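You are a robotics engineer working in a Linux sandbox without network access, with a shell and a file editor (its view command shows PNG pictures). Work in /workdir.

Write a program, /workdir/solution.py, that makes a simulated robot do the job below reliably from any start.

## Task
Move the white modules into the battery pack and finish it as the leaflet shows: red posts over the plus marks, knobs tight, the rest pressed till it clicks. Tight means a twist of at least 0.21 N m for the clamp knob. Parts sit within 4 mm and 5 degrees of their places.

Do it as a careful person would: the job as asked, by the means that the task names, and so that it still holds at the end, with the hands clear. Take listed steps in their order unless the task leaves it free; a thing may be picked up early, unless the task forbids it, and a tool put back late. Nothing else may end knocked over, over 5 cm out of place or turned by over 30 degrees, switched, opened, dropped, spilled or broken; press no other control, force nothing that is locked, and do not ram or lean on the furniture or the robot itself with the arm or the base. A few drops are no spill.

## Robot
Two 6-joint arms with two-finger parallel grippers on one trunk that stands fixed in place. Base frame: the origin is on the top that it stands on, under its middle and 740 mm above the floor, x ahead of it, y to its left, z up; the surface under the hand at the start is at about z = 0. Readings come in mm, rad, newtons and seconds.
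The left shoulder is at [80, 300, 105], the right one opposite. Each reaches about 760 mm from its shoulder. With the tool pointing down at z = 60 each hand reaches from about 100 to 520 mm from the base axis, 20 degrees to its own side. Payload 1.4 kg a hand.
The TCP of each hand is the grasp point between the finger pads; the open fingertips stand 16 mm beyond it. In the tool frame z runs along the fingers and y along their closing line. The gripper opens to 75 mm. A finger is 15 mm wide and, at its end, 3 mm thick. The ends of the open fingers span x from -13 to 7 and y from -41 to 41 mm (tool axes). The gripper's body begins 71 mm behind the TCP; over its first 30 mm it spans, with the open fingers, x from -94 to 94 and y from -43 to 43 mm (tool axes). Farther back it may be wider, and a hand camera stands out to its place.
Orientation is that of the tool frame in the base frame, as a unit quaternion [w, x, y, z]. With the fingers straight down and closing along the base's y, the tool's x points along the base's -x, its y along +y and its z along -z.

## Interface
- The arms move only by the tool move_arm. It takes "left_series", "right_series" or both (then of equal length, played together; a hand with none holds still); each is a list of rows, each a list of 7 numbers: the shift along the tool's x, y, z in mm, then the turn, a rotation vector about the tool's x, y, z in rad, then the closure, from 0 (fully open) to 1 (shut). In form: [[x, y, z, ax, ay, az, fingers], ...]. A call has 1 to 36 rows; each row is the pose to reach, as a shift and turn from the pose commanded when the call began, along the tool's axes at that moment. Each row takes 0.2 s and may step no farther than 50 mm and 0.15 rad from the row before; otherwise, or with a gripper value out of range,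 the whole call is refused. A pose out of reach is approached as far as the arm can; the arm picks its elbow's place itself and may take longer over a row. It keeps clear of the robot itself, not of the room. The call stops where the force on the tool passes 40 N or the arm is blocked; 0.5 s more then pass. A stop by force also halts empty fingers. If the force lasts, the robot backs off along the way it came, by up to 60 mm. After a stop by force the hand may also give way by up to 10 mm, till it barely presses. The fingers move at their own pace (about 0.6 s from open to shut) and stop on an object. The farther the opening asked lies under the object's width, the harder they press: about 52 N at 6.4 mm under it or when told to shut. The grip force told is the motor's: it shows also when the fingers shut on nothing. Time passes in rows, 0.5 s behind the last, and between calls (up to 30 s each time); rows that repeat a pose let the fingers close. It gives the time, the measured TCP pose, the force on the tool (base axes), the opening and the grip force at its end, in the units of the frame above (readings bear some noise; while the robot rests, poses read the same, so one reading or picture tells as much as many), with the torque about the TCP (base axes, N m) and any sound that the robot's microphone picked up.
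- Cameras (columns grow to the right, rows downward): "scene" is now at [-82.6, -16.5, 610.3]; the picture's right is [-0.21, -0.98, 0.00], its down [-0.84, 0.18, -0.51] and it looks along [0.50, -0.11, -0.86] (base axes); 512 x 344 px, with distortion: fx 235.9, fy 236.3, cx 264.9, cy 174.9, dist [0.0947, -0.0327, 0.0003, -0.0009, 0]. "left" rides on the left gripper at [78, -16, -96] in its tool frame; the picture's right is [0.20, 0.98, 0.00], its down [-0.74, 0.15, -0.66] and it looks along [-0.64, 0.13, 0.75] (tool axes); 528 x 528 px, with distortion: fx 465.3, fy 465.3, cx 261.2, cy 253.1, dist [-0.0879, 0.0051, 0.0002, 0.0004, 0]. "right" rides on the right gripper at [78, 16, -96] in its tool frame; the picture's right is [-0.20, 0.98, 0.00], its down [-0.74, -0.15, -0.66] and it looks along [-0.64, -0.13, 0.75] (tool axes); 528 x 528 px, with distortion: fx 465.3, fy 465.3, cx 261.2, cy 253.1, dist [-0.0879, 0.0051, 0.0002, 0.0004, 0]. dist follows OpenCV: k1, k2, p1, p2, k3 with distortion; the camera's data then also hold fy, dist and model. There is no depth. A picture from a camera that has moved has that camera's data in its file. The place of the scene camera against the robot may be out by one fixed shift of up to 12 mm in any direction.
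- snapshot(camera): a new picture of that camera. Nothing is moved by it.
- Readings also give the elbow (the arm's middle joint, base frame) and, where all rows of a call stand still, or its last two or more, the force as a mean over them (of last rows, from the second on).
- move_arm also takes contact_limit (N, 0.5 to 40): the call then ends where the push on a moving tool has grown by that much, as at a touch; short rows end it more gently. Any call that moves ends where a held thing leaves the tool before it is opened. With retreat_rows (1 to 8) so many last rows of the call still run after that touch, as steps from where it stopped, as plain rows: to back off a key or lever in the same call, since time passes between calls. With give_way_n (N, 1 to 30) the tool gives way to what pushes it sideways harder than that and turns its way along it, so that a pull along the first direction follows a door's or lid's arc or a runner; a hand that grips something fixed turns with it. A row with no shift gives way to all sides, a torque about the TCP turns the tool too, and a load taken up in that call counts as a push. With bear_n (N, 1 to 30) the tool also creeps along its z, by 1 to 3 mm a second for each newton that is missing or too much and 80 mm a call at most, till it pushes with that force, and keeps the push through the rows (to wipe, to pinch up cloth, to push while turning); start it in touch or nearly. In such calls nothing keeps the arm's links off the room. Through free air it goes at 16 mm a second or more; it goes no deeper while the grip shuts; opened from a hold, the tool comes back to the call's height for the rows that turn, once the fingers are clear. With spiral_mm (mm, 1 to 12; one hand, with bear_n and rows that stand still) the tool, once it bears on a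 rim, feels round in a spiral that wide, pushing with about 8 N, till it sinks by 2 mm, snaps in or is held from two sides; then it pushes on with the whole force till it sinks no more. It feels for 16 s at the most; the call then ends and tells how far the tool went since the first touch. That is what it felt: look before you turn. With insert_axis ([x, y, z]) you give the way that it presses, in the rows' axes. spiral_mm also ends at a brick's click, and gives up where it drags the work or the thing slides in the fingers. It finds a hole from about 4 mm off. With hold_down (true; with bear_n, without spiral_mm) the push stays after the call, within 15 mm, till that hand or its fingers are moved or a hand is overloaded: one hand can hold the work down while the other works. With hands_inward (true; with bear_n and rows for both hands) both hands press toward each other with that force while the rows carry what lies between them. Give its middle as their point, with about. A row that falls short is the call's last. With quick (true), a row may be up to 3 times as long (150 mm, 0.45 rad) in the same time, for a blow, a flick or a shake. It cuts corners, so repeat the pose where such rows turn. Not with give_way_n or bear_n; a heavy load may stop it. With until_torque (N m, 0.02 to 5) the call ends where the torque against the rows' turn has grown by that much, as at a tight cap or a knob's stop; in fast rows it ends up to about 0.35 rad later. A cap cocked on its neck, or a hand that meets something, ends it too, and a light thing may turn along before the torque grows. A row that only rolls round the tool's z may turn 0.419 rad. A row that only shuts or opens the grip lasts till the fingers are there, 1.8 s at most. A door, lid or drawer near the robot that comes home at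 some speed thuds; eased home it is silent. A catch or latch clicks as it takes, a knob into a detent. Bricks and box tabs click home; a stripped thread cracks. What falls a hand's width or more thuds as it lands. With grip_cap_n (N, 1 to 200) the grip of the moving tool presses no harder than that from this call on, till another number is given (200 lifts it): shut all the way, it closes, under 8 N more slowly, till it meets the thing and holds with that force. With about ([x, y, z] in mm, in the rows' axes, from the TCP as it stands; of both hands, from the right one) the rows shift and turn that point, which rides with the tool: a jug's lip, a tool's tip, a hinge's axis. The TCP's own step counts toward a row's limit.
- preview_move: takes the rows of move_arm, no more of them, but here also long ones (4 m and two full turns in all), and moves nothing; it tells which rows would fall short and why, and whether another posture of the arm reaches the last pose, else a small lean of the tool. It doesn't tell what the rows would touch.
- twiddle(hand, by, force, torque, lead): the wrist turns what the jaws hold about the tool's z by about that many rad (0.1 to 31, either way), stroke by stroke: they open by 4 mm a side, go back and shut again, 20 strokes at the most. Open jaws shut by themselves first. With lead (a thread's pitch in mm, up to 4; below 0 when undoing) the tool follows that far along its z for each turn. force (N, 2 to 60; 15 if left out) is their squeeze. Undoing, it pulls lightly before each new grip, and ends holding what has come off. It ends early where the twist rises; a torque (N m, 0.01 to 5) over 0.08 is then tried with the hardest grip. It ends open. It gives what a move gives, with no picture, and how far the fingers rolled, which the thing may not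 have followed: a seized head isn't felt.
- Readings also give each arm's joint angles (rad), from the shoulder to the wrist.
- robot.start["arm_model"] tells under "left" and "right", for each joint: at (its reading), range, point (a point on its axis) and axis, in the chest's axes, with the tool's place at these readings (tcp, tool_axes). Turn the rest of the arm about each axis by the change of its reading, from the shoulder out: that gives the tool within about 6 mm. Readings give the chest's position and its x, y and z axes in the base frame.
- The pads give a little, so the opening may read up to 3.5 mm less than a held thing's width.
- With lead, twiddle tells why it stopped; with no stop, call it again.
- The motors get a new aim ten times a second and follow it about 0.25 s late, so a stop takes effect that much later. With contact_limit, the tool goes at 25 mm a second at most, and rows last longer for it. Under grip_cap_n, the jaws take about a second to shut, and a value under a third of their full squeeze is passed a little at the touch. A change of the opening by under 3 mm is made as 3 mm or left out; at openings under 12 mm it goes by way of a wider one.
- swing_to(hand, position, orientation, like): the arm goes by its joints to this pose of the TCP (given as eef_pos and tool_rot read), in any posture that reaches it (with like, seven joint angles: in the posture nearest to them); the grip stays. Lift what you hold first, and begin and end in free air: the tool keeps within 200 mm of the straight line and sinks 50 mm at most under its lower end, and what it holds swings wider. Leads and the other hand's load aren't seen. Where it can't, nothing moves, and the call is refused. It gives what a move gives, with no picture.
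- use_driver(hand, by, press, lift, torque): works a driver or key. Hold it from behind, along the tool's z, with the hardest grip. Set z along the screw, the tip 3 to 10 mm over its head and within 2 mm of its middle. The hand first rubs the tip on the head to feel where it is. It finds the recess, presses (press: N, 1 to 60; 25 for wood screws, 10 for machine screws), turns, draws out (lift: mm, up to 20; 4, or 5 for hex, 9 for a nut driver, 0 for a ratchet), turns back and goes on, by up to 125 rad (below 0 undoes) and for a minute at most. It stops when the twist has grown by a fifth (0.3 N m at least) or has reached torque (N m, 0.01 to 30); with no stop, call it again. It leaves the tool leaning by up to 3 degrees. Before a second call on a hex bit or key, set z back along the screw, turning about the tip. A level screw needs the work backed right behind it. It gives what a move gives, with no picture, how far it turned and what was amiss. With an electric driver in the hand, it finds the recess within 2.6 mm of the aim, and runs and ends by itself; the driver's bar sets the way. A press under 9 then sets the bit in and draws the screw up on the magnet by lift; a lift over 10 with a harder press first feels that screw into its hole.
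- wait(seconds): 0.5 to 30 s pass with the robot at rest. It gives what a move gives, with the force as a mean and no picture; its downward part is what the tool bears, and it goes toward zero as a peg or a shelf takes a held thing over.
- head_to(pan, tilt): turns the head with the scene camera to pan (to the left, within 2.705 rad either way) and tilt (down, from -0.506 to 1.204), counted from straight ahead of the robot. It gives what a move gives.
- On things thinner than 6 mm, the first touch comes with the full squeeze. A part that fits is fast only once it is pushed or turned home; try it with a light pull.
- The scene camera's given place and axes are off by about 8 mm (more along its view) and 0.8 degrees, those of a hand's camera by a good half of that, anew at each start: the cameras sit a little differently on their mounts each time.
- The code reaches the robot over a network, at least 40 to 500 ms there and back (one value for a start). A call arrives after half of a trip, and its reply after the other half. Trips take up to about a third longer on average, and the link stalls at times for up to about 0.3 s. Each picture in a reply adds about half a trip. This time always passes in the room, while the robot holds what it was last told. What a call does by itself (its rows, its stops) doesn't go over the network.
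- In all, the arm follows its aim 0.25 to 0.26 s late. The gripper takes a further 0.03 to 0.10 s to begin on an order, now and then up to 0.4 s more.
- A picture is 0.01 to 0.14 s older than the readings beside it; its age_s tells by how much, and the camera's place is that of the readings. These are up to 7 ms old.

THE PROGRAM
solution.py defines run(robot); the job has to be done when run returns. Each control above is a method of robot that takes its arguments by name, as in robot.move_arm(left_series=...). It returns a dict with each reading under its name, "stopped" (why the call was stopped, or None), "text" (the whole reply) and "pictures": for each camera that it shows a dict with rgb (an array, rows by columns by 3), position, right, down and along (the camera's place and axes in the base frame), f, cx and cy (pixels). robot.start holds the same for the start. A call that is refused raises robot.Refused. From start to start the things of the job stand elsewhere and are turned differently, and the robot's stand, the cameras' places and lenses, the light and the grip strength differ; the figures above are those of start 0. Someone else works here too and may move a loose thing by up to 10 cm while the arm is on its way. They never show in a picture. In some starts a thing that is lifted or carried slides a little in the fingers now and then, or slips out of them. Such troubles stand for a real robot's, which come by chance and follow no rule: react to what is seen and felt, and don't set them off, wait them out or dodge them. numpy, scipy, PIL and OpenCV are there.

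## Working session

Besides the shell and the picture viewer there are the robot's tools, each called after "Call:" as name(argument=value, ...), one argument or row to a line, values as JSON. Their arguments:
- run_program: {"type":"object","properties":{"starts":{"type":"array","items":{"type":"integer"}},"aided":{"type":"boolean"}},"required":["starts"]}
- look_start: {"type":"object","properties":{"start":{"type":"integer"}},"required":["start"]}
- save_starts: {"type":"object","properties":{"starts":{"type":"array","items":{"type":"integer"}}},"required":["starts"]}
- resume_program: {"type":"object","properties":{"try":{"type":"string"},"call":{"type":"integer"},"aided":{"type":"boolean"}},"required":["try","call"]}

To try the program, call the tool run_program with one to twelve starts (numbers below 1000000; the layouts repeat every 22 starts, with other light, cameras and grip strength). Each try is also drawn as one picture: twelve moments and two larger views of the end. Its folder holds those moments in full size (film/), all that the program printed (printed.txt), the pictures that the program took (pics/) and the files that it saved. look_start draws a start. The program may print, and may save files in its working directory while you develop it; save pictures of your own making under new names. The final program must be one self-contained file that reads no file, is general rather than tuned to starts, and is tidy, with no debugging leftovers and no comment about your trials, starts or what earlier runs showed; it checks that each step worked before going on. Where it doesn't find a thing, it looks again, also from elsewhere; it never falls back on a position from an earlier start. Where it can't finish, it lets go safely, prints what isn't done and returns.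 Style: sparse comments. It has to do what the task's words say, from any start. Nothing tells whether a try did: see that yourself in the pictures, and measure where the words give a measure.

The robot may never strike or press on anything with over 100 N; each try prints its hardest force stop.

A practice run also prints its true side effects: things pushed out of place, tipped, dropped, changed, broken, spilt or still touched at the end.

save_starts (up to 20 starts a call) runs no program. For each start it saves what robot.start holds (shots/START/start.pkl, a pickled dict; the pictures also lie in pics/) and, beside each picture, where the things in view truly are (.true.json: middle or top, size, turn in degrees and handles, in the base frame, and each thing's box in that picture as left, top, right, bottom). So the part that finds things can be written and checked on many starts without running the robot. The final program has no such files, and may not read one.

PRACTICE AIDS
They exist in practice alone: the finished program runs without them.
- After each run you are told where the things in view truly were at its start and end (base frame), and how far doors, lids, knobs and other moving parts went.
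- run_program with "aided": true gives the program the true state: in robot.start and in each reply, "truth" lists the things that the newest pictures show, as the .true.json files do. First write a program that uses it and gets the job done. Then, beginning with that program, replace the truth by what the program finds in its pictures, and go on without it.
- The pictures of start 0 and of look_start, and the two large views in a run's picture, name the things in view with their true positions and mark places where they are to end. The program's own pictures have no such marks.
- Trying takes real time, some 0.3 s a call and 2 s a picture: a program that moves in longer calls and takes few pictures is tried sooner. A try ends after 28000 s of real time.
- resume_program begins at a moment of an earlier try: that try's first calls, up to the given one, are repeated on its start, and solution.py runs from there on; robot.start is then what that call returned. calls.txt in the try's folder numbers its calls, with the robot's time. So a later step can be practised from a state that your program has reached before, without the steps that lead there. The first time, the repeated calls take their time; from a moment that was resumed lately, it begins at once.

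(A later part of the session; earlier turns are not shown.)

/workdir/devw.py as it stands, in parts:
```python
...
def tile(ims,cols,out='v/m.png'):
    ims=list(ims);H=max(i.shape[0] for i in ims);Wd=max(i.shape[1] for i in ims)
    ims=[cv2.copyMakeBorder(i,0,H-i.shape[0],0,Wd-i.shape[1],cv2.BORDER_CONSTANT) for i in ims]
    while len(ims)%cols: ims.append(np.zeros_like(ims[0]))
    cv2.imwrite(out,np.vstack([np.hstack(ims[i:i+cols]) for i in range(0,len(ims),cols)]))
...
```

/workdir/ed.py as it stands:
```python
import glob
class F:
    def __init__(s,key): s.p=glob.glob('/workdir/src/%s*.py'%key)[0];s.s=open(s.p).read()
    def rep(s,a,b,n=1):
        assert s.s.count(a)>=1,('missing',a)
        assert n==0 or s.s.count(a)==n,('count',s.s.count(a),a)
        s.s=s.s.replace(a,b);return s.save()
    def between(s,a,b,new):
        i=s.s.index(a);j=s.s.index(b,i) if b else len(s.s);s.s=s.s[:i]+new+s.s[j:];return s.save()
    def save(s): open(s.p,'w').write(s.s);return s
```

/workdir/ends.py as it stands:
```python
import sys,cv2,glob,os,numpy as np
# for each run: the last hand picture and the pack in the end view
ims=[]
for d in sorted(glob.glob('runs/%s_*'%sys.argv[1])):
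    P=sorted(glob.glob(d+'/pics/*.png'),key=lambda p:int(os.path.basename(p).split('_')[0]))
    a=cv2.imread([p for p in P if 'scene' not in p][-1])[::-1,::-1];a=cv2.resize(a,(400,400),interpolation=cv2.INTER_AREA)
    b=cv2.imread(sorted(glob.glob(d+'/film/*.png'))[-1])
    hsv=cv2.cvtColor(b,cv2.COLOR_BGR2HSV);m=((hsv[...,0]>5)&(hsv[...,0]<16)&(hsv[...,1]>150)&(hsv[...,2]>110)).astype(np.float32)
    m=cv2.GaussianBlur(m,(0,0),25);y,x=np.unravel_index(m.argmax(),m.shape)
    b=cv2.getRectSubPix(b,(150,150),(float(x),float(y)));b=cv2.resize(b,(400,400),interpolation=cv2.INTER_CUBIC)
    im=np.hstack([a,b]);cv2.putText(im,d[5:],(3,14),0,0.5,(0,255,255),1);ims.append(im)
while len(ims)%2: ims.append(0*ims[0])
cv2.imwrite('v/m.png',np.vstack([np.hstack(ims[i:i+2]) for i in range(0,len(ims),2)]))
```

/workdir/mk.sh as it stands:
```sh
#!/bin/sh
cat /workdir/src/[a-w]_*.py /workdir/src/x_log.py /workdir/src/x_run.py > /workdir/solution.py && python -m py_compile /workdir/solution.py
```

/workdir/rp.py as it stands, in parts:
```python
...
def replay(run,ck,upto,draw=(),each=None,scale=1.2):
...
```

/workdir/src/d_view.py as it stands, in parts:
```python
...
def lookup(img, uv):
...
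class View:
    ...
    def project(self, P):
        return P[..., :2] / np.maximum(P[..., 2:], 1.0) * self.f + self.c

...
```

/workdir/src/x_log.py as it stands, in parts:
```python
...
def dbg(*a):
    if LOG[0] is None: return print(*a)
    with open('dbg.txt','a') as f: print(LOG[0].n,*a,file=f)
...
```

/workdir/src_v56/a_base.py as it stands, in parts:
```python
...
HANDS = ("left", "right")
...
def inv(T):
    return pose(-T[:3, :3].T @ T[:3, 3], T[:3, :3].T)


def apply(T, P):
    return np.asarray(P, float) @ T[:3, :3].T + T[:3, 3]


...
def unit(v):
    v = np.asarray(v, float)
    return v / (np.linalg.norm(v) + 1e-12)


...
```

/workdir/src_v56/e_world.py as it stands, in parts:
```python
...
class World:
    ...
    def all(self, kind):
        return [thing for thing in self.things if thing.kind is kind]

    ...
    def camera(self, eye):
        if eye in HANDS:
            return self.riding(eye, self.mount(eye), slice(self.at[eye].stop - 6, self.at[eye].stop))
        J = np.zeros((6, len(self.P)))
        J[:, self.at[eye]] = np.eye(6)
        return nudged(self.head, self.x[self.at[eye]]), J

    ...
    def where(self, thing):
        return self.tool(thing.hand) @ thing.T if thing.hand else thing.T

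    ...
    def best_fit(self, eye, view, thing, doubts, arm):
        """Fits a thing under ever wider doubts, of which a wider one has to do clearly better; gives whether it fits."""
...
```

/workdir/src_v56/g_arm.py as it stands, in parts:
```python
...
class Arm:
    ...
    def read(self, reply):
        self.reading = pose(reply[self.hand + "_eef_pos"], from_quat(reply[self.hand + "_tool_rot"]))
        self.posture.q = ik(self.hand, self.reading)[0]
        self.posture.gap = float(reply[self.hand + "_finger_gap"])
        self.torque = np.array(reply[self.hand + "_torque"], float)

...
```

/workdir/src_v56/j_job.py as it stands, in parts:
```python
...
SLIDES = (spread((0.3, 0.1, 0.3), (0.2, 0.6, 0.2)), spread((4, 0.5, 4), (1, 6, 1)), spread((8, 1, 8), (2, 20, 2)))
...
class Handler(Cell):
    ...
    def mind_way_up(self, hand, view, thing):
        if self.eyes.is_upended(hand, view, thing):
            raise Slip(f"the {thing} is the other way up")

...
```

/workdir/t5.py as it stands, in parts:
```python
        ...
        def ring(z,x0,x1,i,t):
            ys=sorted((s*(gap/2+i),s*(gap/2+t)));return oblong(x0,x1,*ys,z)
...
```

```bash
cd /workdir; export OMP_NUM_THREADS=1 OPENBLAS_NUM_THREADS=1; cat pv.py; grep -n "def link_solids" -A14 src/c_models.py; grep -n "^LINK" -A6 src/c_models.py; sed -n '/^class Kind/,/^def /p' src/c_models.py; cat > crop.py <<'EOF'
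# crop.py RUN CK UPTO KIND: replays and crops every hand picture round the loose thing of that kind
import sys
a=sys.argv[1:];sys.argv=['x']
exec(open('rp.py').read())
kind=globals()[a[3]];IM=[]
def each(n,job,R):
    if R.last[0]==n and R.last[1] in HANDS:
        eye,view,W=R.last[1],R.view,job.world
        ts=[t for t in W.all(kind) if t.loose]
        if not ts: return
        t=max(ts,key=lambda t:t.dropped)
        p=view.project(apply(inv(W.camera(eye)[0])@W.where(t),t.shape.middle))
        im=np.clip(view.rgb,0,255).astype(np.uint8)[...,::-1]
        im=cv2.getRectSubPix(im.copy(),(280,280),tuple(map(float,np.clip(p,140,388))))[::-1,::-1].copy()
        cv2.putText(im,'%d %s'%(n,eye),(3,14),0,0.5,(0,255,255),1);IM.append(im)
job=replay(a[0],int(a[1]),int(a[2]),each=each)
tile(IM[:20],5)
EOF
python crop.py 057_start156 729 778 LINK | tail -5
```

```text
import sys,cv2,numpy as np,os,glob
# pv.py RUNDIR-suffix a b [cols scale]
d='runs/'+sys.argv[1];a,b=int(sys.argv[2]),int(sys.argv[3])
cols=int(sys.argv[4]) if len(sys.argv)>4 else 3;scale=float(sys.argv[5]) if len(sys.argv)>5 else 0.8
P=sorted(glob.glob(d+'/pics/*.png'),key=lambda p:int(os.path.basename(p).split('_')[0]))
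C=[int(l.split()[0]) for l in open(d+'/calls.txt') if 'snapshot' in l]
n=min(len(P),len(C));name=dict(zip(P[-n:],C[-n:]));P=[p for p in P if a<=name.get(p,-1)<=b]
ims=[]
for f in P:
    im=cv2.imread(f)
    if im.shape[0]==im.shape[1]: im=im[::-1,::-1].copy()
    im=(255*(im/255)**0.8).astype(np.uint8)
    im=cv2.resize(im,None,fx=scale,fy=scale,interpolation=cv2.INTER_CUBIC if scale>1 else cv2.INTER_AREA)
    cv2.putText(im,'%d %s'%(name[f],os.path.basename(f)[:-4]),(3,14),0,0.5,(0,255,255),1)
    ims.append(im)
H=max(i.shape[0] for i in ims);W=max(i.shape[1] for i in ims)
ims=[cv2.copyMakeBorder(i,0,H-i.shape[0],0,W-i.shape[1],cv2.BORDER_CONSTANT) for i in ims]
while len(ims)%cols: ims.append(np.zeros_like(ims[0]))
cv2.imwrite('v/m.png',np.vstack([np.hstack(ims[i:i+cols]) for i in range(0,len(ims),cols)]))
98:def link_solids():
99-    return [pillow(0, 0, 44, 9.9, 0, 18, "orange", 1.3)] + \
100-        [dot(s * BAY / 2, 0, r, z, colour) for s in BOTH for r, z, colour in ((6.1, 18, "dark"), (5.4, 0, "any"))]
101-
102-
103-def cap_solids(colour):
104-    return [turned(0, 0, ((10, 0), (10, 19), (8, 21)), colour)]
105-
106-
107-def monitor_solids():
108-    return [box(0, 0, 20, 4, 0, 11, "dark"), pillow(0, 0, 28.2, 10.9, 9.3, 49.2, "green", 2.2)] + \
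109-        [mark(0, s * 31.2, 23, 8.2, 10.9, "shiny").moved(pose(R=rx(s * math.pi / 2))) for s in BOTH]
110-
111-
112-def plug_solids():
10:LINKS, BERTHS = ([Shape([box(x, 0, hx + more, hy + more, z0 - more, z1 + more, "any", edges=False) for x, hx, hy, z0, z1 in boxes])
11-                  for boxes in ARM_BOXES[:count]] for count, more in ((6, 0), (7, 20)))
12-TRUNK = Shape([turned(0, 0, ((58, 0), (58, 14)), "any", edges=False), box(0, 0, 36, 36, 0, 40, "any", edges=False),
13-               Solid([oblong(x - 26, x + 26, -26, 26, z) for x, z in ((0, 0), (-160, 560))], "any", edges=False)] +
14-              [box(60, y, 40, hy, 0, z, "any", edges=False) for y in (-300, 300) for hy, z in ((104, 5), (40, 60))])
15-CASING = Shape([box(-45, 0, 57, 54, -110, -65, "any"), box(35, 0, 30, 25, -135, -105, "any"),
16-                box(0, 0, 22, 40, -26, 2, "any").moved(pose((78, 0, -96), ry(-0.71)))])
--
217:LINK = Kind("busbar link", link_solids(), 3, "orange", (0, 0, 14), 180, mass=0.04, grasps=pinches((0, 0, 15), Y, 19.8, fan(40, 10)),
218-            makeshifts=[g for x in fan(32, 16) for g in pinches((x, 0, 14), Y, 19.8, fan(60, 10), cost=abs(x) / 40)],
219-            falls=((90, 0), (0, 90), (180, 0)), holes=(-BAY / 2, BAY / 2),
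220-            rightings=[g for s in BOTH for g in steep([(0, -2 * s, 9)], Z, 18, 0, 56, s * Y)] +
221-            steep([(0, 0, 13)], Y, 19.8, 45, 60) + steep([(0, 0, 5)], Y, 19.8, 0, 56, Z))
222-CAP_GRASPS = dict(mass=0.01, grasps=all_round(16, 20, 6, 0, fan(36, 12)), makeshifts=all_round(15, 20, 6, 0, (-52, -44, 44, 52)),
223-                  falls=((0, 90), (0, 180)), holes=(0,),
class Kind:
    def __init__(self, name, solids, count, colour, anchor, period, rests=((0, 0),), mass=0.0, grasps=(), makeshifts=(),
                 falls=(), rightings=(), handles=(), holes=()):
        """colour, anchor: a patch by which it is spotted; period: of its symmetry about z; rests: its turns about x and y;
        makeshifts, handles: grasps that only serve to carry it or to draw it to a better place;
        falls, rightings: its rests and grasps once it has fallen over; holes: where along x its foot takes a post."""
        self.name, self.shape, self.count, self.mass = name, Shape(solids), count, mass
        self.colour, self.anchor, self.period, self.holes = colour, np.array(anchor, float), period * DEG, holes
        self.rests, self.falls = ([lying(self.shape, rx(a * DEG) @ ry(b * DEG)) for a, b in group] for group in (rests, falls))
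        self.grasps, self.makeshifts, self.rightings, self.handles = (
            [g for g in group if gap_between(fingers_shape(round(g.width) + 2), g.T, self.shape, np.eye(4), 1) > -0.4]
            for group in (grasps, makeshifts, rightings, handles))

    def has_fallen(self, T):
        return all(T[2, :3] @ rest[2, :3] < 0.95 for rest in self.rests)


CHASSIS = Kind("chassis", chassis_solids(), 1, "orange", (75, -94, 20), 360)
MODULE = Kind("module", module_solids(), 4, "red", (0, 43, 57), 360, mass=0.42, grasps=pinches((0, 0, 41), X, 50, fan(50, 10)),
              makeshifts=[g for y in fan(40, 20) for g in pinches((0, y, 43), X, 50, fan(60, 10), cost=abs(y) / 30)],
              handles=[g for s in BOTH for g in all_round(68.5, 8, 12, 0, (-56, -48, -40, 40, 48, 56), s * POST, 3.0)],
              falls=((0, 90), (0, -90), (90, 0), (-90, 0)),
              rightings=[g for s in BOTH for y in fan(16, 16) for g in steep([(-10 * s, y, 28.5)], Z, 57, 0, 56, s * X)] +
              steep([(0, y, 40) for y in fan(25, 25)], X, 50, 42, 70))
SPACER = Kind("cooling spacer", spacer_solids(), 5, "dark", (0, 0, 50), 180, mass=0.04,
              grasps=pinches((0, 0, 70), X, 13.4, fan(40, 10)), makeshifts=steep([(0, 0, 70)], X, 13.4, 50, 60),
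              falls=((0, 90), (90, 0)), rightings=steep([(3 * s, 0, 70) for s in BOTH], Y, 22, 34, 104))
FRAME = Kind("clamp frame", frame_solids(), 1, "brass", (0, 0, 8), 180, mass=0.15, grasps=frame_grasps())
KNOB = Kind("clamp knob", knob_solids(), 2, "sky", (0, 0, 26), 36, mass=0.02, grasps=all_round(26, 28.7, 5, 0.1, fan(36, 12)),
            makeshifts=all_round(25, 28.7, 5, 0.1, (-54, -45, 45, 54)),
            falls=((0, 90), (0, 65), (0, 180)), rightings=steep([(0, 0, 23)], Y, 28.7, 41, 174))
LINK = Kind("busbar link", link_solids(), 3, "orange", (0, 0, 14), 180, mass=0.04, grasps=pinches((0, 0, 15), Y, 19.8, fan(40, 10)),
            makeshifts=[g for x in fan(32, 16) for g in pinches((x, 0, 14), Y, 19.8, fan(60, 10), cost=abs(x) / 40)],
            falls=((90, 0), (0, 90), (180, 0)), holes=(-BAY / 2, BAY / 2),
            rightings=[g for s in BOTH for g in steep([(0, -2 * s, 9)], Z, 18, 0, 56, s * Y)] +
            steep([(0, 0, 13)], Y, 19.8, 45, 60) + steep([(0, 0, 5)], Y, 19.8, 0, 56, Z))
CAP_GRASPS = dict(mass=0.01, grasps=all_round(16, 20, 6, 0, fan(36, 12)), makeshifts=all_round(15, 20, 6, 0, (-52, -44, 44, 52)),
                  falls=((0, 90), (0, 180)), holes=(0,),
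                  rightings=steep([(2 * s, 0, 14) for s in BOTH], Y, 20, 41, 104) + steep([(0, 0, 7)], Y, 20, 111, 180))
RED_CAP = Kind("red cap", cap_solids("red"), 1, "red", (0, 0, 14), 1, **CAP_GRASPS)
BLACK_CAP = Kind("black cap", cap_solids("dark"), 1, "dark", (0, 0, 12), 1, **CAP_GRASPS)
MONITOR = Kind("cell monitor", monitor_solids(), 1, "green", (0, 0, 30), 180, ((-90, 0), (0, 0)), mass=0.04,
               grasps=pinches((0, 0, 32), X, 56.4, fan(120, 6)) +
               [g for x in fan(16, 16) for g in pinches((x, 0, 41), Y, 21.8, fan(48, 8), cost=abs(x) / 12)] +
               [g for s in BOTH for g in pinches((21 * s, 0, 34), Y, 21.8, fan(12, 4), ry(38 * DEG * s) @ -Z, 2.5)],
               makeshifts=[g for s in BOTH for z in (20, 41) for g in pinches((0, -4 * s, z), X, 56.4, fan(60, 10), s * Y, 0.5)] +
               [g for s in BOTH for x in fan(12, 12) for g in pinches((x, -s, 24.6), Z, 49.2, fan(60, 10), s * Y, 1.0)],
               falls=((0, 90), (0, 180)),
               rightings=steep([(0, 0, 33)], Y, 21.8, 34, 174) + steep([(0, 0, 32)], X, 56.4, 126, 160))
PLUG = Kind("service plug", plug_solids(), 1, "orange", (0, 0, 30), 180, ((-100, 0), (0, 0)), mass=0.04,
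            grasps=pinches((0, 0, 20), X, 42.1, fan(120, 6)) + pinches((0, 0, 46.5), X, 47.5, fan(120, 6), cost=1.5) +
            pinches((0, 0, 46.5), Y, 16.8, fan(50, 10)) +
            [g for s in BOTH for y, z, width, cost in ((6, 22, 42.1, 0.3), (3.5, 46.5, 47.5, 1.0))
             for g in pinches((0, -y * s, z), X, width, fan(12, 2), rx(56 * DEG * s) @ -Z, cost)],
            makeshifts=[g for s in BOTH for g in pinches((0, -2 * s, 26.8), Z, 53.7, fan(60, 10), s * Y, 1.0) +
                        pinches((0, -3 * s, 19), X, 42.1, fan(70, 7), s * Y, 0.5)],
            falls=((0, 85), (0, 180)),
            rightings=steep([(0, 0, 21)], Y, 25.8, 34, 174) + steep([(0, 0, 20)], X, 42.1, 126, 160))
STAND = Kind("plug stand", stand_solids(), 1, "steel", (0, 0, 4), 360)
RACK = Kind("spacer rack", rack_solids(), 1, "steel", (0, 0, 6), 180)
SLOTS = [pose((k * 44, 0, 6)) for k in range(-2, 3)]
FULL_RACK = Kind("full rack", rack_solids() + [s.moved(T) for T in SLOTS for s in spacer_solids(False)], 1, "dark", (0, 0, 45), 180)
REST = Kind("frame rest", rest_solids(), 1, "steel", (0, 0, 6), 180)
LEAFLET = Kind("leaflet", leaflet_solids(), 1, "white", (0, 0, 0), 360)
KINDS = (CHASSIS, FRAME, MODULE, LINK, PLUG, MONITOR, STAND, KNOB, RED_CAP, FULL_RACK, RACK, SPACER, REST, BLACK_CAP, LEAFLET)
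775 pick busbar link left lean 50 gap 40 [172.6  -67.75  43.32] 
777 holes facing 0.94 light -1.22 -0.18 sat 0.86 0.89 votes -0.69
Mishap: the busbar link is the other way up
777 TROUBLE the busbar link is the other way up
778 costs [5.4]
```

View /workdir/v/m.png

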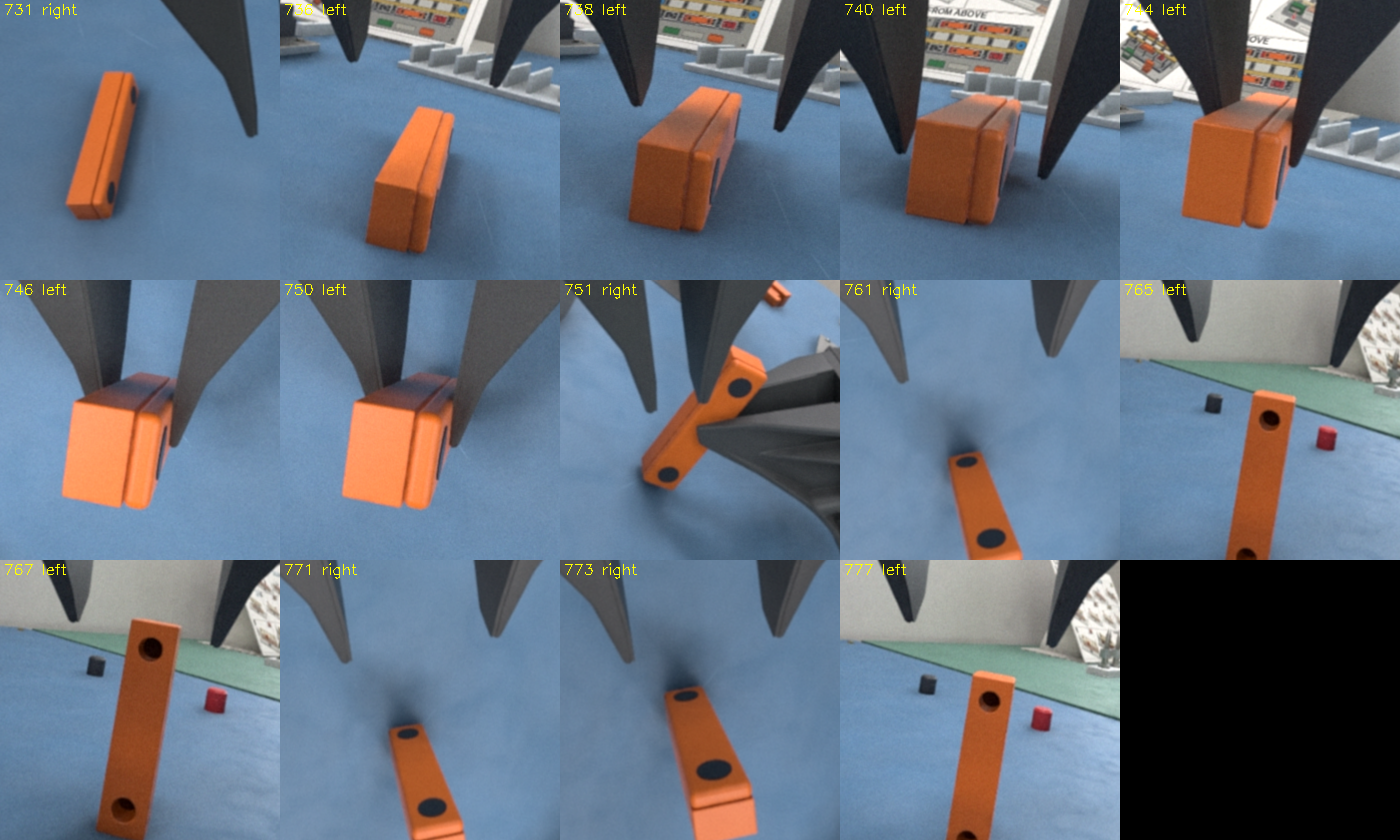

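```bash
cd /workdir; export OMP_NUM_THREADS=1 OPENBLAS_NUM_THREADS=1; sed -n '/^779/,$p' runs/057_start155/dbg.txt | grep -vE "stroke|twist|press " | head -60 | cut -c1-170; ls runs/057_start155 | grep ck_ | sort -t_ -k2 -n | tail -32 | tr '\n' ' '; python crop.py 057_start155 694 760 LINK | tail -3
```

```text
779 helper 0.49 [-0.0 0.1 -0.0 | -0.1 -0.0 -0.1]
780 over [3.9 -0.1 14.4 | 0.1 0.8 -0.1] down [5.6 -1.8 11.9 | -0.5 -1.4 -0.6] []
783 helper 0.44 [-0.1 0.0 -0.0 | 0.0 0.0 0.0]
785 over [-4.2 -0.1 14.9 | -0.1 -0.1 -0.0] down [-1.2 -0.9 11.9 | -0.4 -0.6 -0.1] []
785 TROUBLE the busbar link does not go in
787 ---
788 put busbar link None lean 44 [170.  130.    0.1]
794 over [-0.3 0.3 5.1 | 0.1 0.1 0.3] down [-0.8 -1.6 -0.2 | -0.2 -0.2 0.1] []
797 ---
797 costs [0.8]
797 pick busbar link right lean 10 gap 40 [169.2 128.4   0.1] 
800 holes facing 0.95 light -1.33 -0.12 sat 1.20 1.09 votes -0.95
800 holes facing 0.95 light -0.45 0.19 sat 0.32 0.70 votes -1.90
800 TROUBLE the busbar link is the other way up
801 ---
801 costs [13.8]
801 pick busbar link right lean 35 gap 40 [168.7 127.2  18.4] MAKESHIFT [0. 0. 5.] 0
803 holes facing -0.99 light -0.48 0.04 sat 0.34 0.72 votes 2.88
803 holes facing -0.99 light -0.73 0.13 sat 1.00 0.87 votes 3.87
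805 holes facing -0.99 light -0.46 -0.22 sat 0.29 0.45 votes 4.86
805 holes facing -0.99 light -0.51 0.20 sat 0.73 0.84 votes 5.85
809 at grasp [0.3 0.5 1.1 | -0.0 0.1 0.2] gap 19.4 19.8
811 holes facing -0.99 light -1.33 -0.79 sat 0.70 0.40 votes 6.85
811 holes facing -0.99 light -0.43 0.17 sat 0.58 0.82 votes 7.84
811 ---
811 put busbar link None lean 54 [165.5  52.2  44. ]
814 holes facing -0.99 light -1.94 -1.78 sat 0.82 0.47 votes 8.83
814 holes facing -0.99 light -1.27 -0.09 sat 0.97 0.88 votes 9.82
817 holes facing -0.99 light -2.02 -1.75 sat 0.80 0.60 votes 10.81
817 holes facing -0.99 light -1.37 -0.34 sat 0.99 0.84 votes 11.80
818 helper 0.70 [0.5 -0.8 0.3 | -0.9 -1.0 -0.3]
819 over [-5.2 -0.5 -0.2 | 0.5 1.0 0.2] down [0.7 0.1 0.9 | -0.2 -0.2 -0.5] []
823 ---
823 costs [5.7]
825 pick busbar link left lean 50 gap 40 [165.8  53.4  44. ] 
829 holes facing 0.48 light -1.02 -0.34 sat 0.31 0.72 votes 11.33
829 holes facing 0.48 light -0.95 -0.45 sat 0.29 0.55 votes 10.85
832 at grasp [0.1 0.2 -1.0 | -0.1 0.0 0.1] gap 19.0 19.8
834 ---
834 put busbar link None lean 40 [170.  -60.    0.1]
840 over [-2.1 -0.3 4.7 | 0.1 -0.0 -0.0] down [-1.5 0.3 -0.9 | 0.0 0.3 -0.1] []
843 ---
843 costs [0.8]
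845 pick busbar link right lean 10 gap 40 [169.5 -58.5   0.1] 
848 holes facing 0.95 light -0.91 -0.11 sat 0.07 1.04 votes 11.80
848 holes facing 0.95 light -0.31 0.19 sat 0.04 0.74 votes 12.76
850 holes facing 0.92 light -1.15 -0.48 sat 0.08 1.02 votes 13.68
850 holes facing 0.92 light -0.51 0.03 sat 0.04 0.76 votes 14.60
854 at grasp [0.4 0.3 0.1 | 0.1 0.2 0.0] gap 19.4 19.8
856 holes facing 0.90 light -1.49 -0.91 sat 0.08 0.93 votes 15.49
856 holes facing 0.90 light -0.59 -0.05 sat 0.05 0.78 votes 16.39
856 ---
856 put busbar link [66.  43.  70.5] lean 10 [ 402.8 -226.8   70.6]
859 holes facing 0.90 light -1.03 -0.62 sat 0.04 0.61 votes 17.29
859 holes facing 0.90 light -0.49 0.11 sat 0.05 0.86 votes 18.19
861 holes facing 0.90 light -0.98 -0.57 sat 0.05 0.63 votes 19.08
861 holes facing 0.90 light -0.47 0.13 sat 0.06 0.85 votes 19.98
863 over [0.0 0.3 14.4 | 0.1 -0.0 0.1] down [0.2 0.2 1.9 | 0.2 -0.1 0.1] []
867 KEYS {'heard': 'snap'}
871 ---
ck_627.pkl ck_638.pkl ck_654.pkl ck_665.pkl ck_680.pkl ck_691.pkl ck_694.pkl ck_699.pkl ck_704.pkl ck_714.pkl ck_723.pkl ck_733.pkl ck_787.pkl ck_797.pkl ck_801.pkl ck_811.pkl ck_823.pkl ck_834.pkl ck_843.pkl ck_856.pkl ck_871.pkl ck_880.pkl ck_891.pkl ck_900.pkl ck_912.pkl ck_924.pkl ck_940.pkl ck_950.pkl ck_958.pkl ck_968.pkl ck_982.pkl ck_994.pkl 755 over [2.2 -0.2 14.8 | 0.1 0.0 0.2] down [2.5 -0.5 11.9 | -0.2 -0.9 -0.7] []
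758 helper 0.45 [-0.3 -0.0 -0.1 | -0.0 0.1 0.1]
760 over [-1.5 0.6 15.2 | -0.1 -0.0 0.1] down [-1.7 0.4 12.1 | -0.2 -1.1 -0.5] []
```

View /workdir/v/m.png

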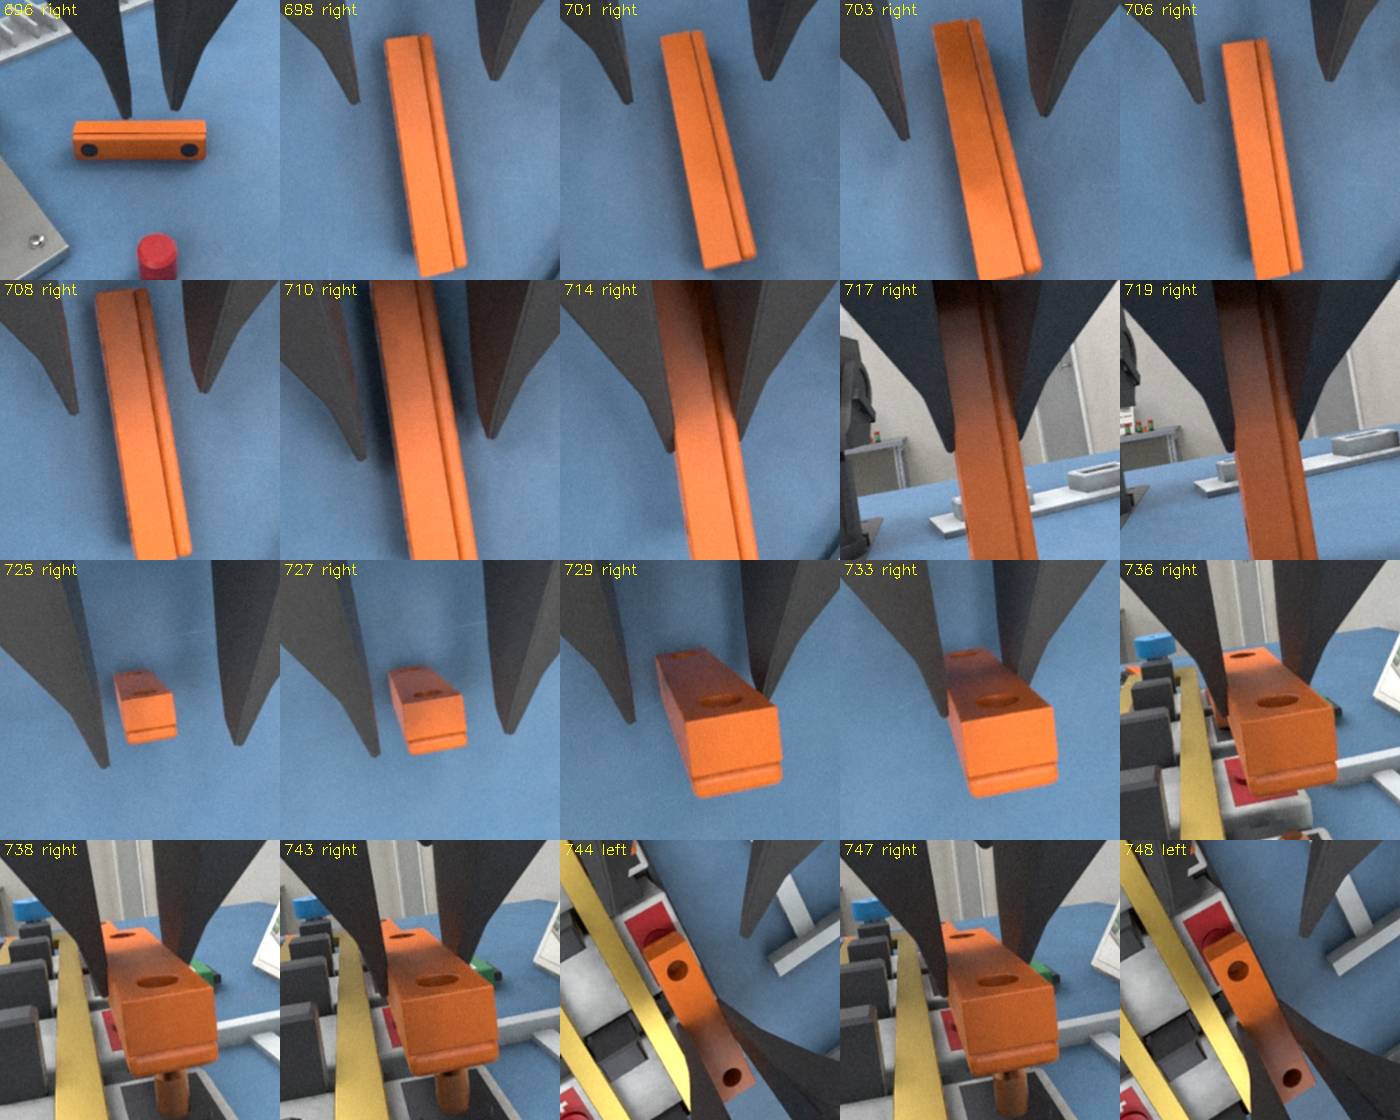

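```bash
cd /workdir; export OMP_NUM_THREADS=1 OPENBLAS_NUM_THREADS=1; python - <<'EOF'
from ed import F
F('f').between('''                light, sat = ([np.median(ring[used])''','''        upended = thing.votes < 0''','''                inner, outer = (np.median(ring[used], axis=0).clip(0) + 10 for ring, used in zip(lookup(view.rgb, uv), free))
                spot, body = (np.log(c[::2] / c[1]) for c in (inner, outer))
                hollow = inner.sum() < 0.89 * outer.sum() and spot @ body > 0.4 * body @ body - 0.1 * np.linalg.norm(body) - 0.01
                thing.votes += abs(facing) * (1 if hollow == (facing < 0) else -1)
                dbg('holes facing %.2f light %.2f tint %.2f %.2f votes %.2f' % (facing, inner.sum() / outer.sum(), spot @ unit(body), np.linalg.norm(body), thing.votes)) #dbg
''')
F('j').rep('''            seen |= self.world.best_fit(helper, view, thing, (SLIDES[0] * (not seen), *SLIDES[1:]), thing.T[:3, 3])
''','''            if self.world.best_fit(helper, view, thing, (SLIDES[0] * (not seen), *SLIDES[1:]), thing.T[:3, 3]):
                seen = True
                self.mind_way_up(helper, view, thing)
''')
EOF
./mk.sh; cat > t116.py <<'EOF'
import sys
a=sys.argv[1:];sys.argv=['x']
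exec(open('rp.py').read())
import io,contextlib
for run,ck,upto in zip(a[::3],a[1::3],a[2::3]):
    print(run);b=io.StringIO()
    with contextlib.redirect_stdout(b): replay(run,int(ck),int(upto))
    print(''.join(l+'\n' for l in b.getvalue().splitlines() if 'holes' in l or 'DIVERG' in l or 'TROUBLE' in l),end='')
EOF
python t116.py 057_start156 729 778 057_start155 733 760 057_start155 797 865 057_start155 581 640; grep -l "holes facing" runs/*/dbg.txt | tr '\n' ' '
```

```text
057_start156
751 holes facing 0.74 light 0.48 tint -0.17 0.91 votes 0.74
751 holes facing 0.74 light 0.52 tint -0.19 0.82 votes 1.48
761 holes facing 0.55 light 0.47 tint -0.24 0.84 votes 2.03
761 holes facing 0.55 light 0.51 tint -0.19 0.73 votes 2.57
763 TROUBLE the right arm is held up
DIVERGED at 765 snapshot move_arm
057_start155
744 holes facing 0.83 light 0.24 tint 1.18 0.39 votes -0.83
744 holes facing 0.83 light 0.43 tint 1.35 1.06 votes -1.66
744 TROUBLE the busbar link is the other way up
DIVERGED at 747 snapshot move_arm
057_start155
800 holes facing 0.95 light 0.30 tint 1.21 1.08 votes -0.95
800 holes facing 0.95 light 0.53 tint 0.31 0.71 votes -1.90
800 TROUBLE the busbar link is the other way up
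803 holes facing -0.99 light 0.60 tint 0.31 0.73 votes 2.88
803 holes facing -0.99 light 0.42 tint 0.93 0.87 votes 3.87
805 holes facing -0.99 light 0.81 tint 0.29 0.43 votes 4.86
805 holes facing -0.99 light 0.49 tint 0.70 0.84 votes 5.85
811 holes facing -0.99 light 0.59 tint 0.81 0.40 votes 6.85
811 holes facing -0.99 light 0.55 tint 0.52 0.83 votes 7.84
814 holes facing -0.99 light 0.83 tint 0.70 0.46 votes 8.83
814 holes facing -0.99 light 0.31 tint 0.97 0.87 votes 9.82
817 holes facing -0.99 light 0.77 tint 0.62 0.58 votes 10.81
817 holes facing -0.99 light 0.35 tint 0.99 0.82 votes 11.80
818 holes facing 0.59 light 0.50 tint -0.24 0.78 votes 12.40
818 holes facing 0.59 light 0.54 tint -0.27 0.63 votes 12.99
829 holes facing 0.48 light 0.50 tint -0.31 0.72 votes 13.47
829 holes facing 0.48 light 0.59 tint -0.28 0.57 votes 13.94
848 holes facing 0.95 light 0.45 tint -0.07 1.06 votes 14.90
848 holes facing 0.95 light 0.60 tint -0.02 0.74 votes 15.85
850 holes facing 0.92 light 0.52 tint -0.01 1.05 votes 16.77
850 holes facing 0.92 light 0.58 tint -0.04 0.77 votes 17.69
856 holes facing 0.90 light 0.57 tint -0.02 0.95 votes 18.59
856 holes facing 0.90 light 0.58 tint -0.04 0.79 votes 19.48
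859 holes facing 0.90 light 0.67 tint -0.01 0.63 votes 20.38
859 holes facing 0.90 light 0.55 tint -0.04 0.86 votes 21.28
861 holes facing 0.90 light 0.65 tint -0.03 0.62 votes 22.18
861 holes facing 0.90 light 0.55 tint -0.03 0.85 votes 23.08
057_start155
585 holes facing -0.93 light 0.28 tint 1.44 1.02 votes 0.93
585 holes facing -0.93 light 0.29 tint 1.03 0.91 votes 1.86
587 holes facing -0.90 light 0.34 tint 1.24 1.02 votes 2.76
587 holes facing -0.90 light 0.31 tint 1.00 0.92 votes 3.66
593 holes facing -0.87 light 0.41 tint 1.22 0.91 votes 4.54
593 holes facing -0.87 light 0.32 tint 1.20 0.93 votes 5.41
596 holes facing -0.88 light 0.35 tint 1.16 0.67 votes 6.29
596 holes facing -0.88 light 0.39 tint 0.81 0.71 votes 7.17
598 holes facing -0.88 light 0.36 tint 1.21 0.69 votes 8.05
598 holes facing -0.88 light 0.40 tint 0.80 0.67 votes 8.93
604 holes facing -0.98 light 0.58 tint 0.32 0.73 votes 9.91
604 holes facing -0.98 light 0.45 tint 0.89 0.88 votes 10.90
606 holes facing -0.99 light 0.79 tint 0.29 0.48 votes 11.89
606 holes facing -0.99 light 0.50 tint 0.66 0.85 votes 12.88
612 holes facing -0.99 light 0.60 tint 0.68 0.33 votes 13.87
612 holes facing -0.99 light 0.54 tint 0.55 0.84 votes 14.86
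615 holes facing -0.99 light 0.76 tint 0.74 0.50 votes 15.86
615 holes facing -0.99 light 0.29 tint 1.05 0.86 votes 16.85
620 holes facing -0.99 light 0.71 tint 0.69 0.55 votes 17.84
620 holes facing -0.99 light 0.34 tint 1.01 0.84 votes 18.83
621 holes facing 0.85 light 0.51 tint -0.16 0.82 votes 19.68
621 holes facing 0.85 light 0.54 tint -0.24 0.73 votes 20.52
633 holes facing 0.47 light 0.51 tint -0.31 0.72 votes 20.99
633 holes facing 0.47 light 0.58 tint -0.27 0.59 votes 21.47
runs/037_start10/dbg.txt runs/037_start26/dbg.txt runs/037_start30/dbg.txt runs/037_start38/dbg.txt runs/039_start104/dbg.txt runs/039_start108/dbg.txt runs/039_start109/dbg.txt runs/045_start113/dbg.txt runs/047_start129/dbg.txt runs/048_start122/dbg.txt runs/048_start125/dbg.txt runs/052_start128/dbg.txt runs/052_start131/dbg.txt runs/053_start138/dbg.txt runs/056_start142/dbg.txt runs/056_start144/dbg.txt runs/057_start155/dbg.txt runs/057_start156/dbg.txt 
```

```bash
cd /workdir; export OMP_NUM_THREADS=1 OPENBLAS_NUM_THREADS=1; for s in 150 151 147; do echo == $s; grep -B7 -A7 -E "TROUBLE (the right|the cooling|the clamp)" runs/057_start$s/dbg.txt | cut -c1-210; done; grep -hE "stand .*MOVED" runs/057*/dbg.txt | cut -c1-150; python ends.py 057
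```

```text
== 150
315 sits [3.6 -1.4 1.0 | -1.6 -4.1 -0.0]
315 NOT SEEN SEATED
317 sees True 0.54 [-2.5 4.4 3.8 | 3.3 8.6 -2.3]
317 sits [-0.7 -4.1 4.9 | -10.4 -1.1 -1.9]
317 NOT SEEN SEATED
319 sees True 0.40 [-0.2 0.0 0.2 | -0.0 0.1 0.0]
319 sits [2.1 -9.0 9.1 | -12.3 -2.7 -0.3]
319 TROUBLE the cooling spacer does not sit in its place
320 ---
320 costs [1.1, 2.0]
320 pick cooling spacer right lean 30 gap 33 [ 470.6 -545.     5.7] 
328 at grasp [-0.5 0.9 -0.7 | -0.2 0.2 -0.2] gap 12.6 13.4
330 ---
330 put cooling spacer [-132.    0.   10.] lean 30 [308.6  -0.    9.6]
336 mouth [4.3 0.6 46.1 | 0.0 -0.3 0.2]
--
818 ---
818 put service plug None lean 0 [206.4 140.   17.2]
823 over [-0.8 -4.2 -0.9 | -0.0 -0.1 0.1] down [1.1 1.3 0.9 | 0.0 0.1 -0.2] []
826 ---
826 costs [9.1]
828 pick service plug right lean 46 gap 68 [205.7 141.1  17.2] 
830 KEYS {'right hand out of reach, approached as far as the arm can': "row 1 (row 1: the arm can't take that pose from this posture; short by 9.0 mm and 0.035 rad)"}
832 TROUBLE the right arm is held up
832 ---
832 costs [9.6]
833 pick service plug left lean 46 gap 68 [205.7 141.1  17.2] 
835 stand [362.6 281.    0.1] [[63, 56, 56, 47, 29, -4, 24], [60, 53, 37, 45, 33, 21, 28]] 1.90 
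837 stand [362.8 281.    0.1] [[64, 57, 48, 49, 45, 29, 37], [61, 44, 44, 45, 44, 33, 39]] 1.93 
840 at grasp [0.5 -0.8 -0.3 | 0.1 -0.0 -0.0] gap 47.1 47.5
842 load 0.33 [-3.0 1.1 6.6 | -0.5 10.5 -0.6]
== 151
850 ---
850 put service plug None lean 53 [110.  20.   0.]
858 helper 0.58 [-0.1 0.6 -1.4 | 0.4 -0.3 0.1]
859 over [-0.3 0.8 4.8 | -0.5 -0.1 0.1] down [-1.1 -0.5 -3.1 | 0.0 0.4 0.1] []
864 ---
864 costs [0.1]
865 KEYS {'right hand out of reach, approached as far as the arm can': 'row 13 (row 13: joint 4 at its end (1 is at the shoulder); short by 11.0 mm and 0.035 rad)'}
866 TROUBLE the right arm falls short
866 ---
866 costs [0.1]
867 pick service plug left lean 0 gap 37 [109.9  18.7   0. ] 
875 at grasp [0.7 0.8 0.2 | 0.2 0.1 0.2] gap 15.4 16.8
877 ---
877 put service plug [ 75. -94.  12.] lean 1 [166.8 157.5  11.7]
883 helper 0.20 [0.0 0.0 0.0 | 0.0 0.0 0.0]
== 147
443 ---
443 put clamp knob None lean 24 [200.   0.   0.]
448 over [0.0 0.4 6.0 | 0.3 -0.2 0.2] down [-1.0 -2.8 0.1 | -0.5 0.0 0.2] []
451 ---
451 costs [0.5]
453 pick clamp knob left lean 0 gap 49 [199.   -2.8   0. ] 
456 sees False False [0.0 0.0 0.0 | 0.0 0.0 0.0]
456 TROUBLE the clamp knob is not where it was
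457 ---
457 costs [0.6]
457 pick clamp knob left lean 0 gap 49 [216.3 -58.1   0. ] 
464 at grasp [0.6 -0.2 -0.1 | 0.0 0.1 0.3] gap 28.9 28.7
466 ---
466 put clamp knob [160.    0.   82.3] lean 0 [300.   92.6  82.3]
473 over [0.5 -0.3 5.0 | 0.2 0.1 0.0] down [0.9 0.3 -0.2 | -0.2 -0.2 -0.2] []
52 stand [183.4 735.3  -0. ] [[57, 46, 48, 37, 35, 33, 33], [57, 47, 47, 38, 37, 35, 34]] -0.00 MOVED
32 stand [372.2 284.7   0. ] [[57, 50, 51, 39, 45, 37, 43], [67, 60, 61, 44, 51, 42, 47]] -0.10 MOVED
35 stand [226.9 327.4   0. ] [[65, 55, 56, 45, 48, 39, 45], [66, 57, 55, 44, 48, 39, 44]] -0.01 MOVED
45 stand [225.7 327.7   0. ] [[48, 50, 40, 47, 42, 49, 46], [47, 42, 40, 42, 40, 42, 43]] 0.04 MOVED
162 stand [228.5 327.2   0. ] [[36, 24, 27, 28, 25, 31, 18], [43, 38, 26, 28, 25, 30, 18]] -0.04 MOVED
```

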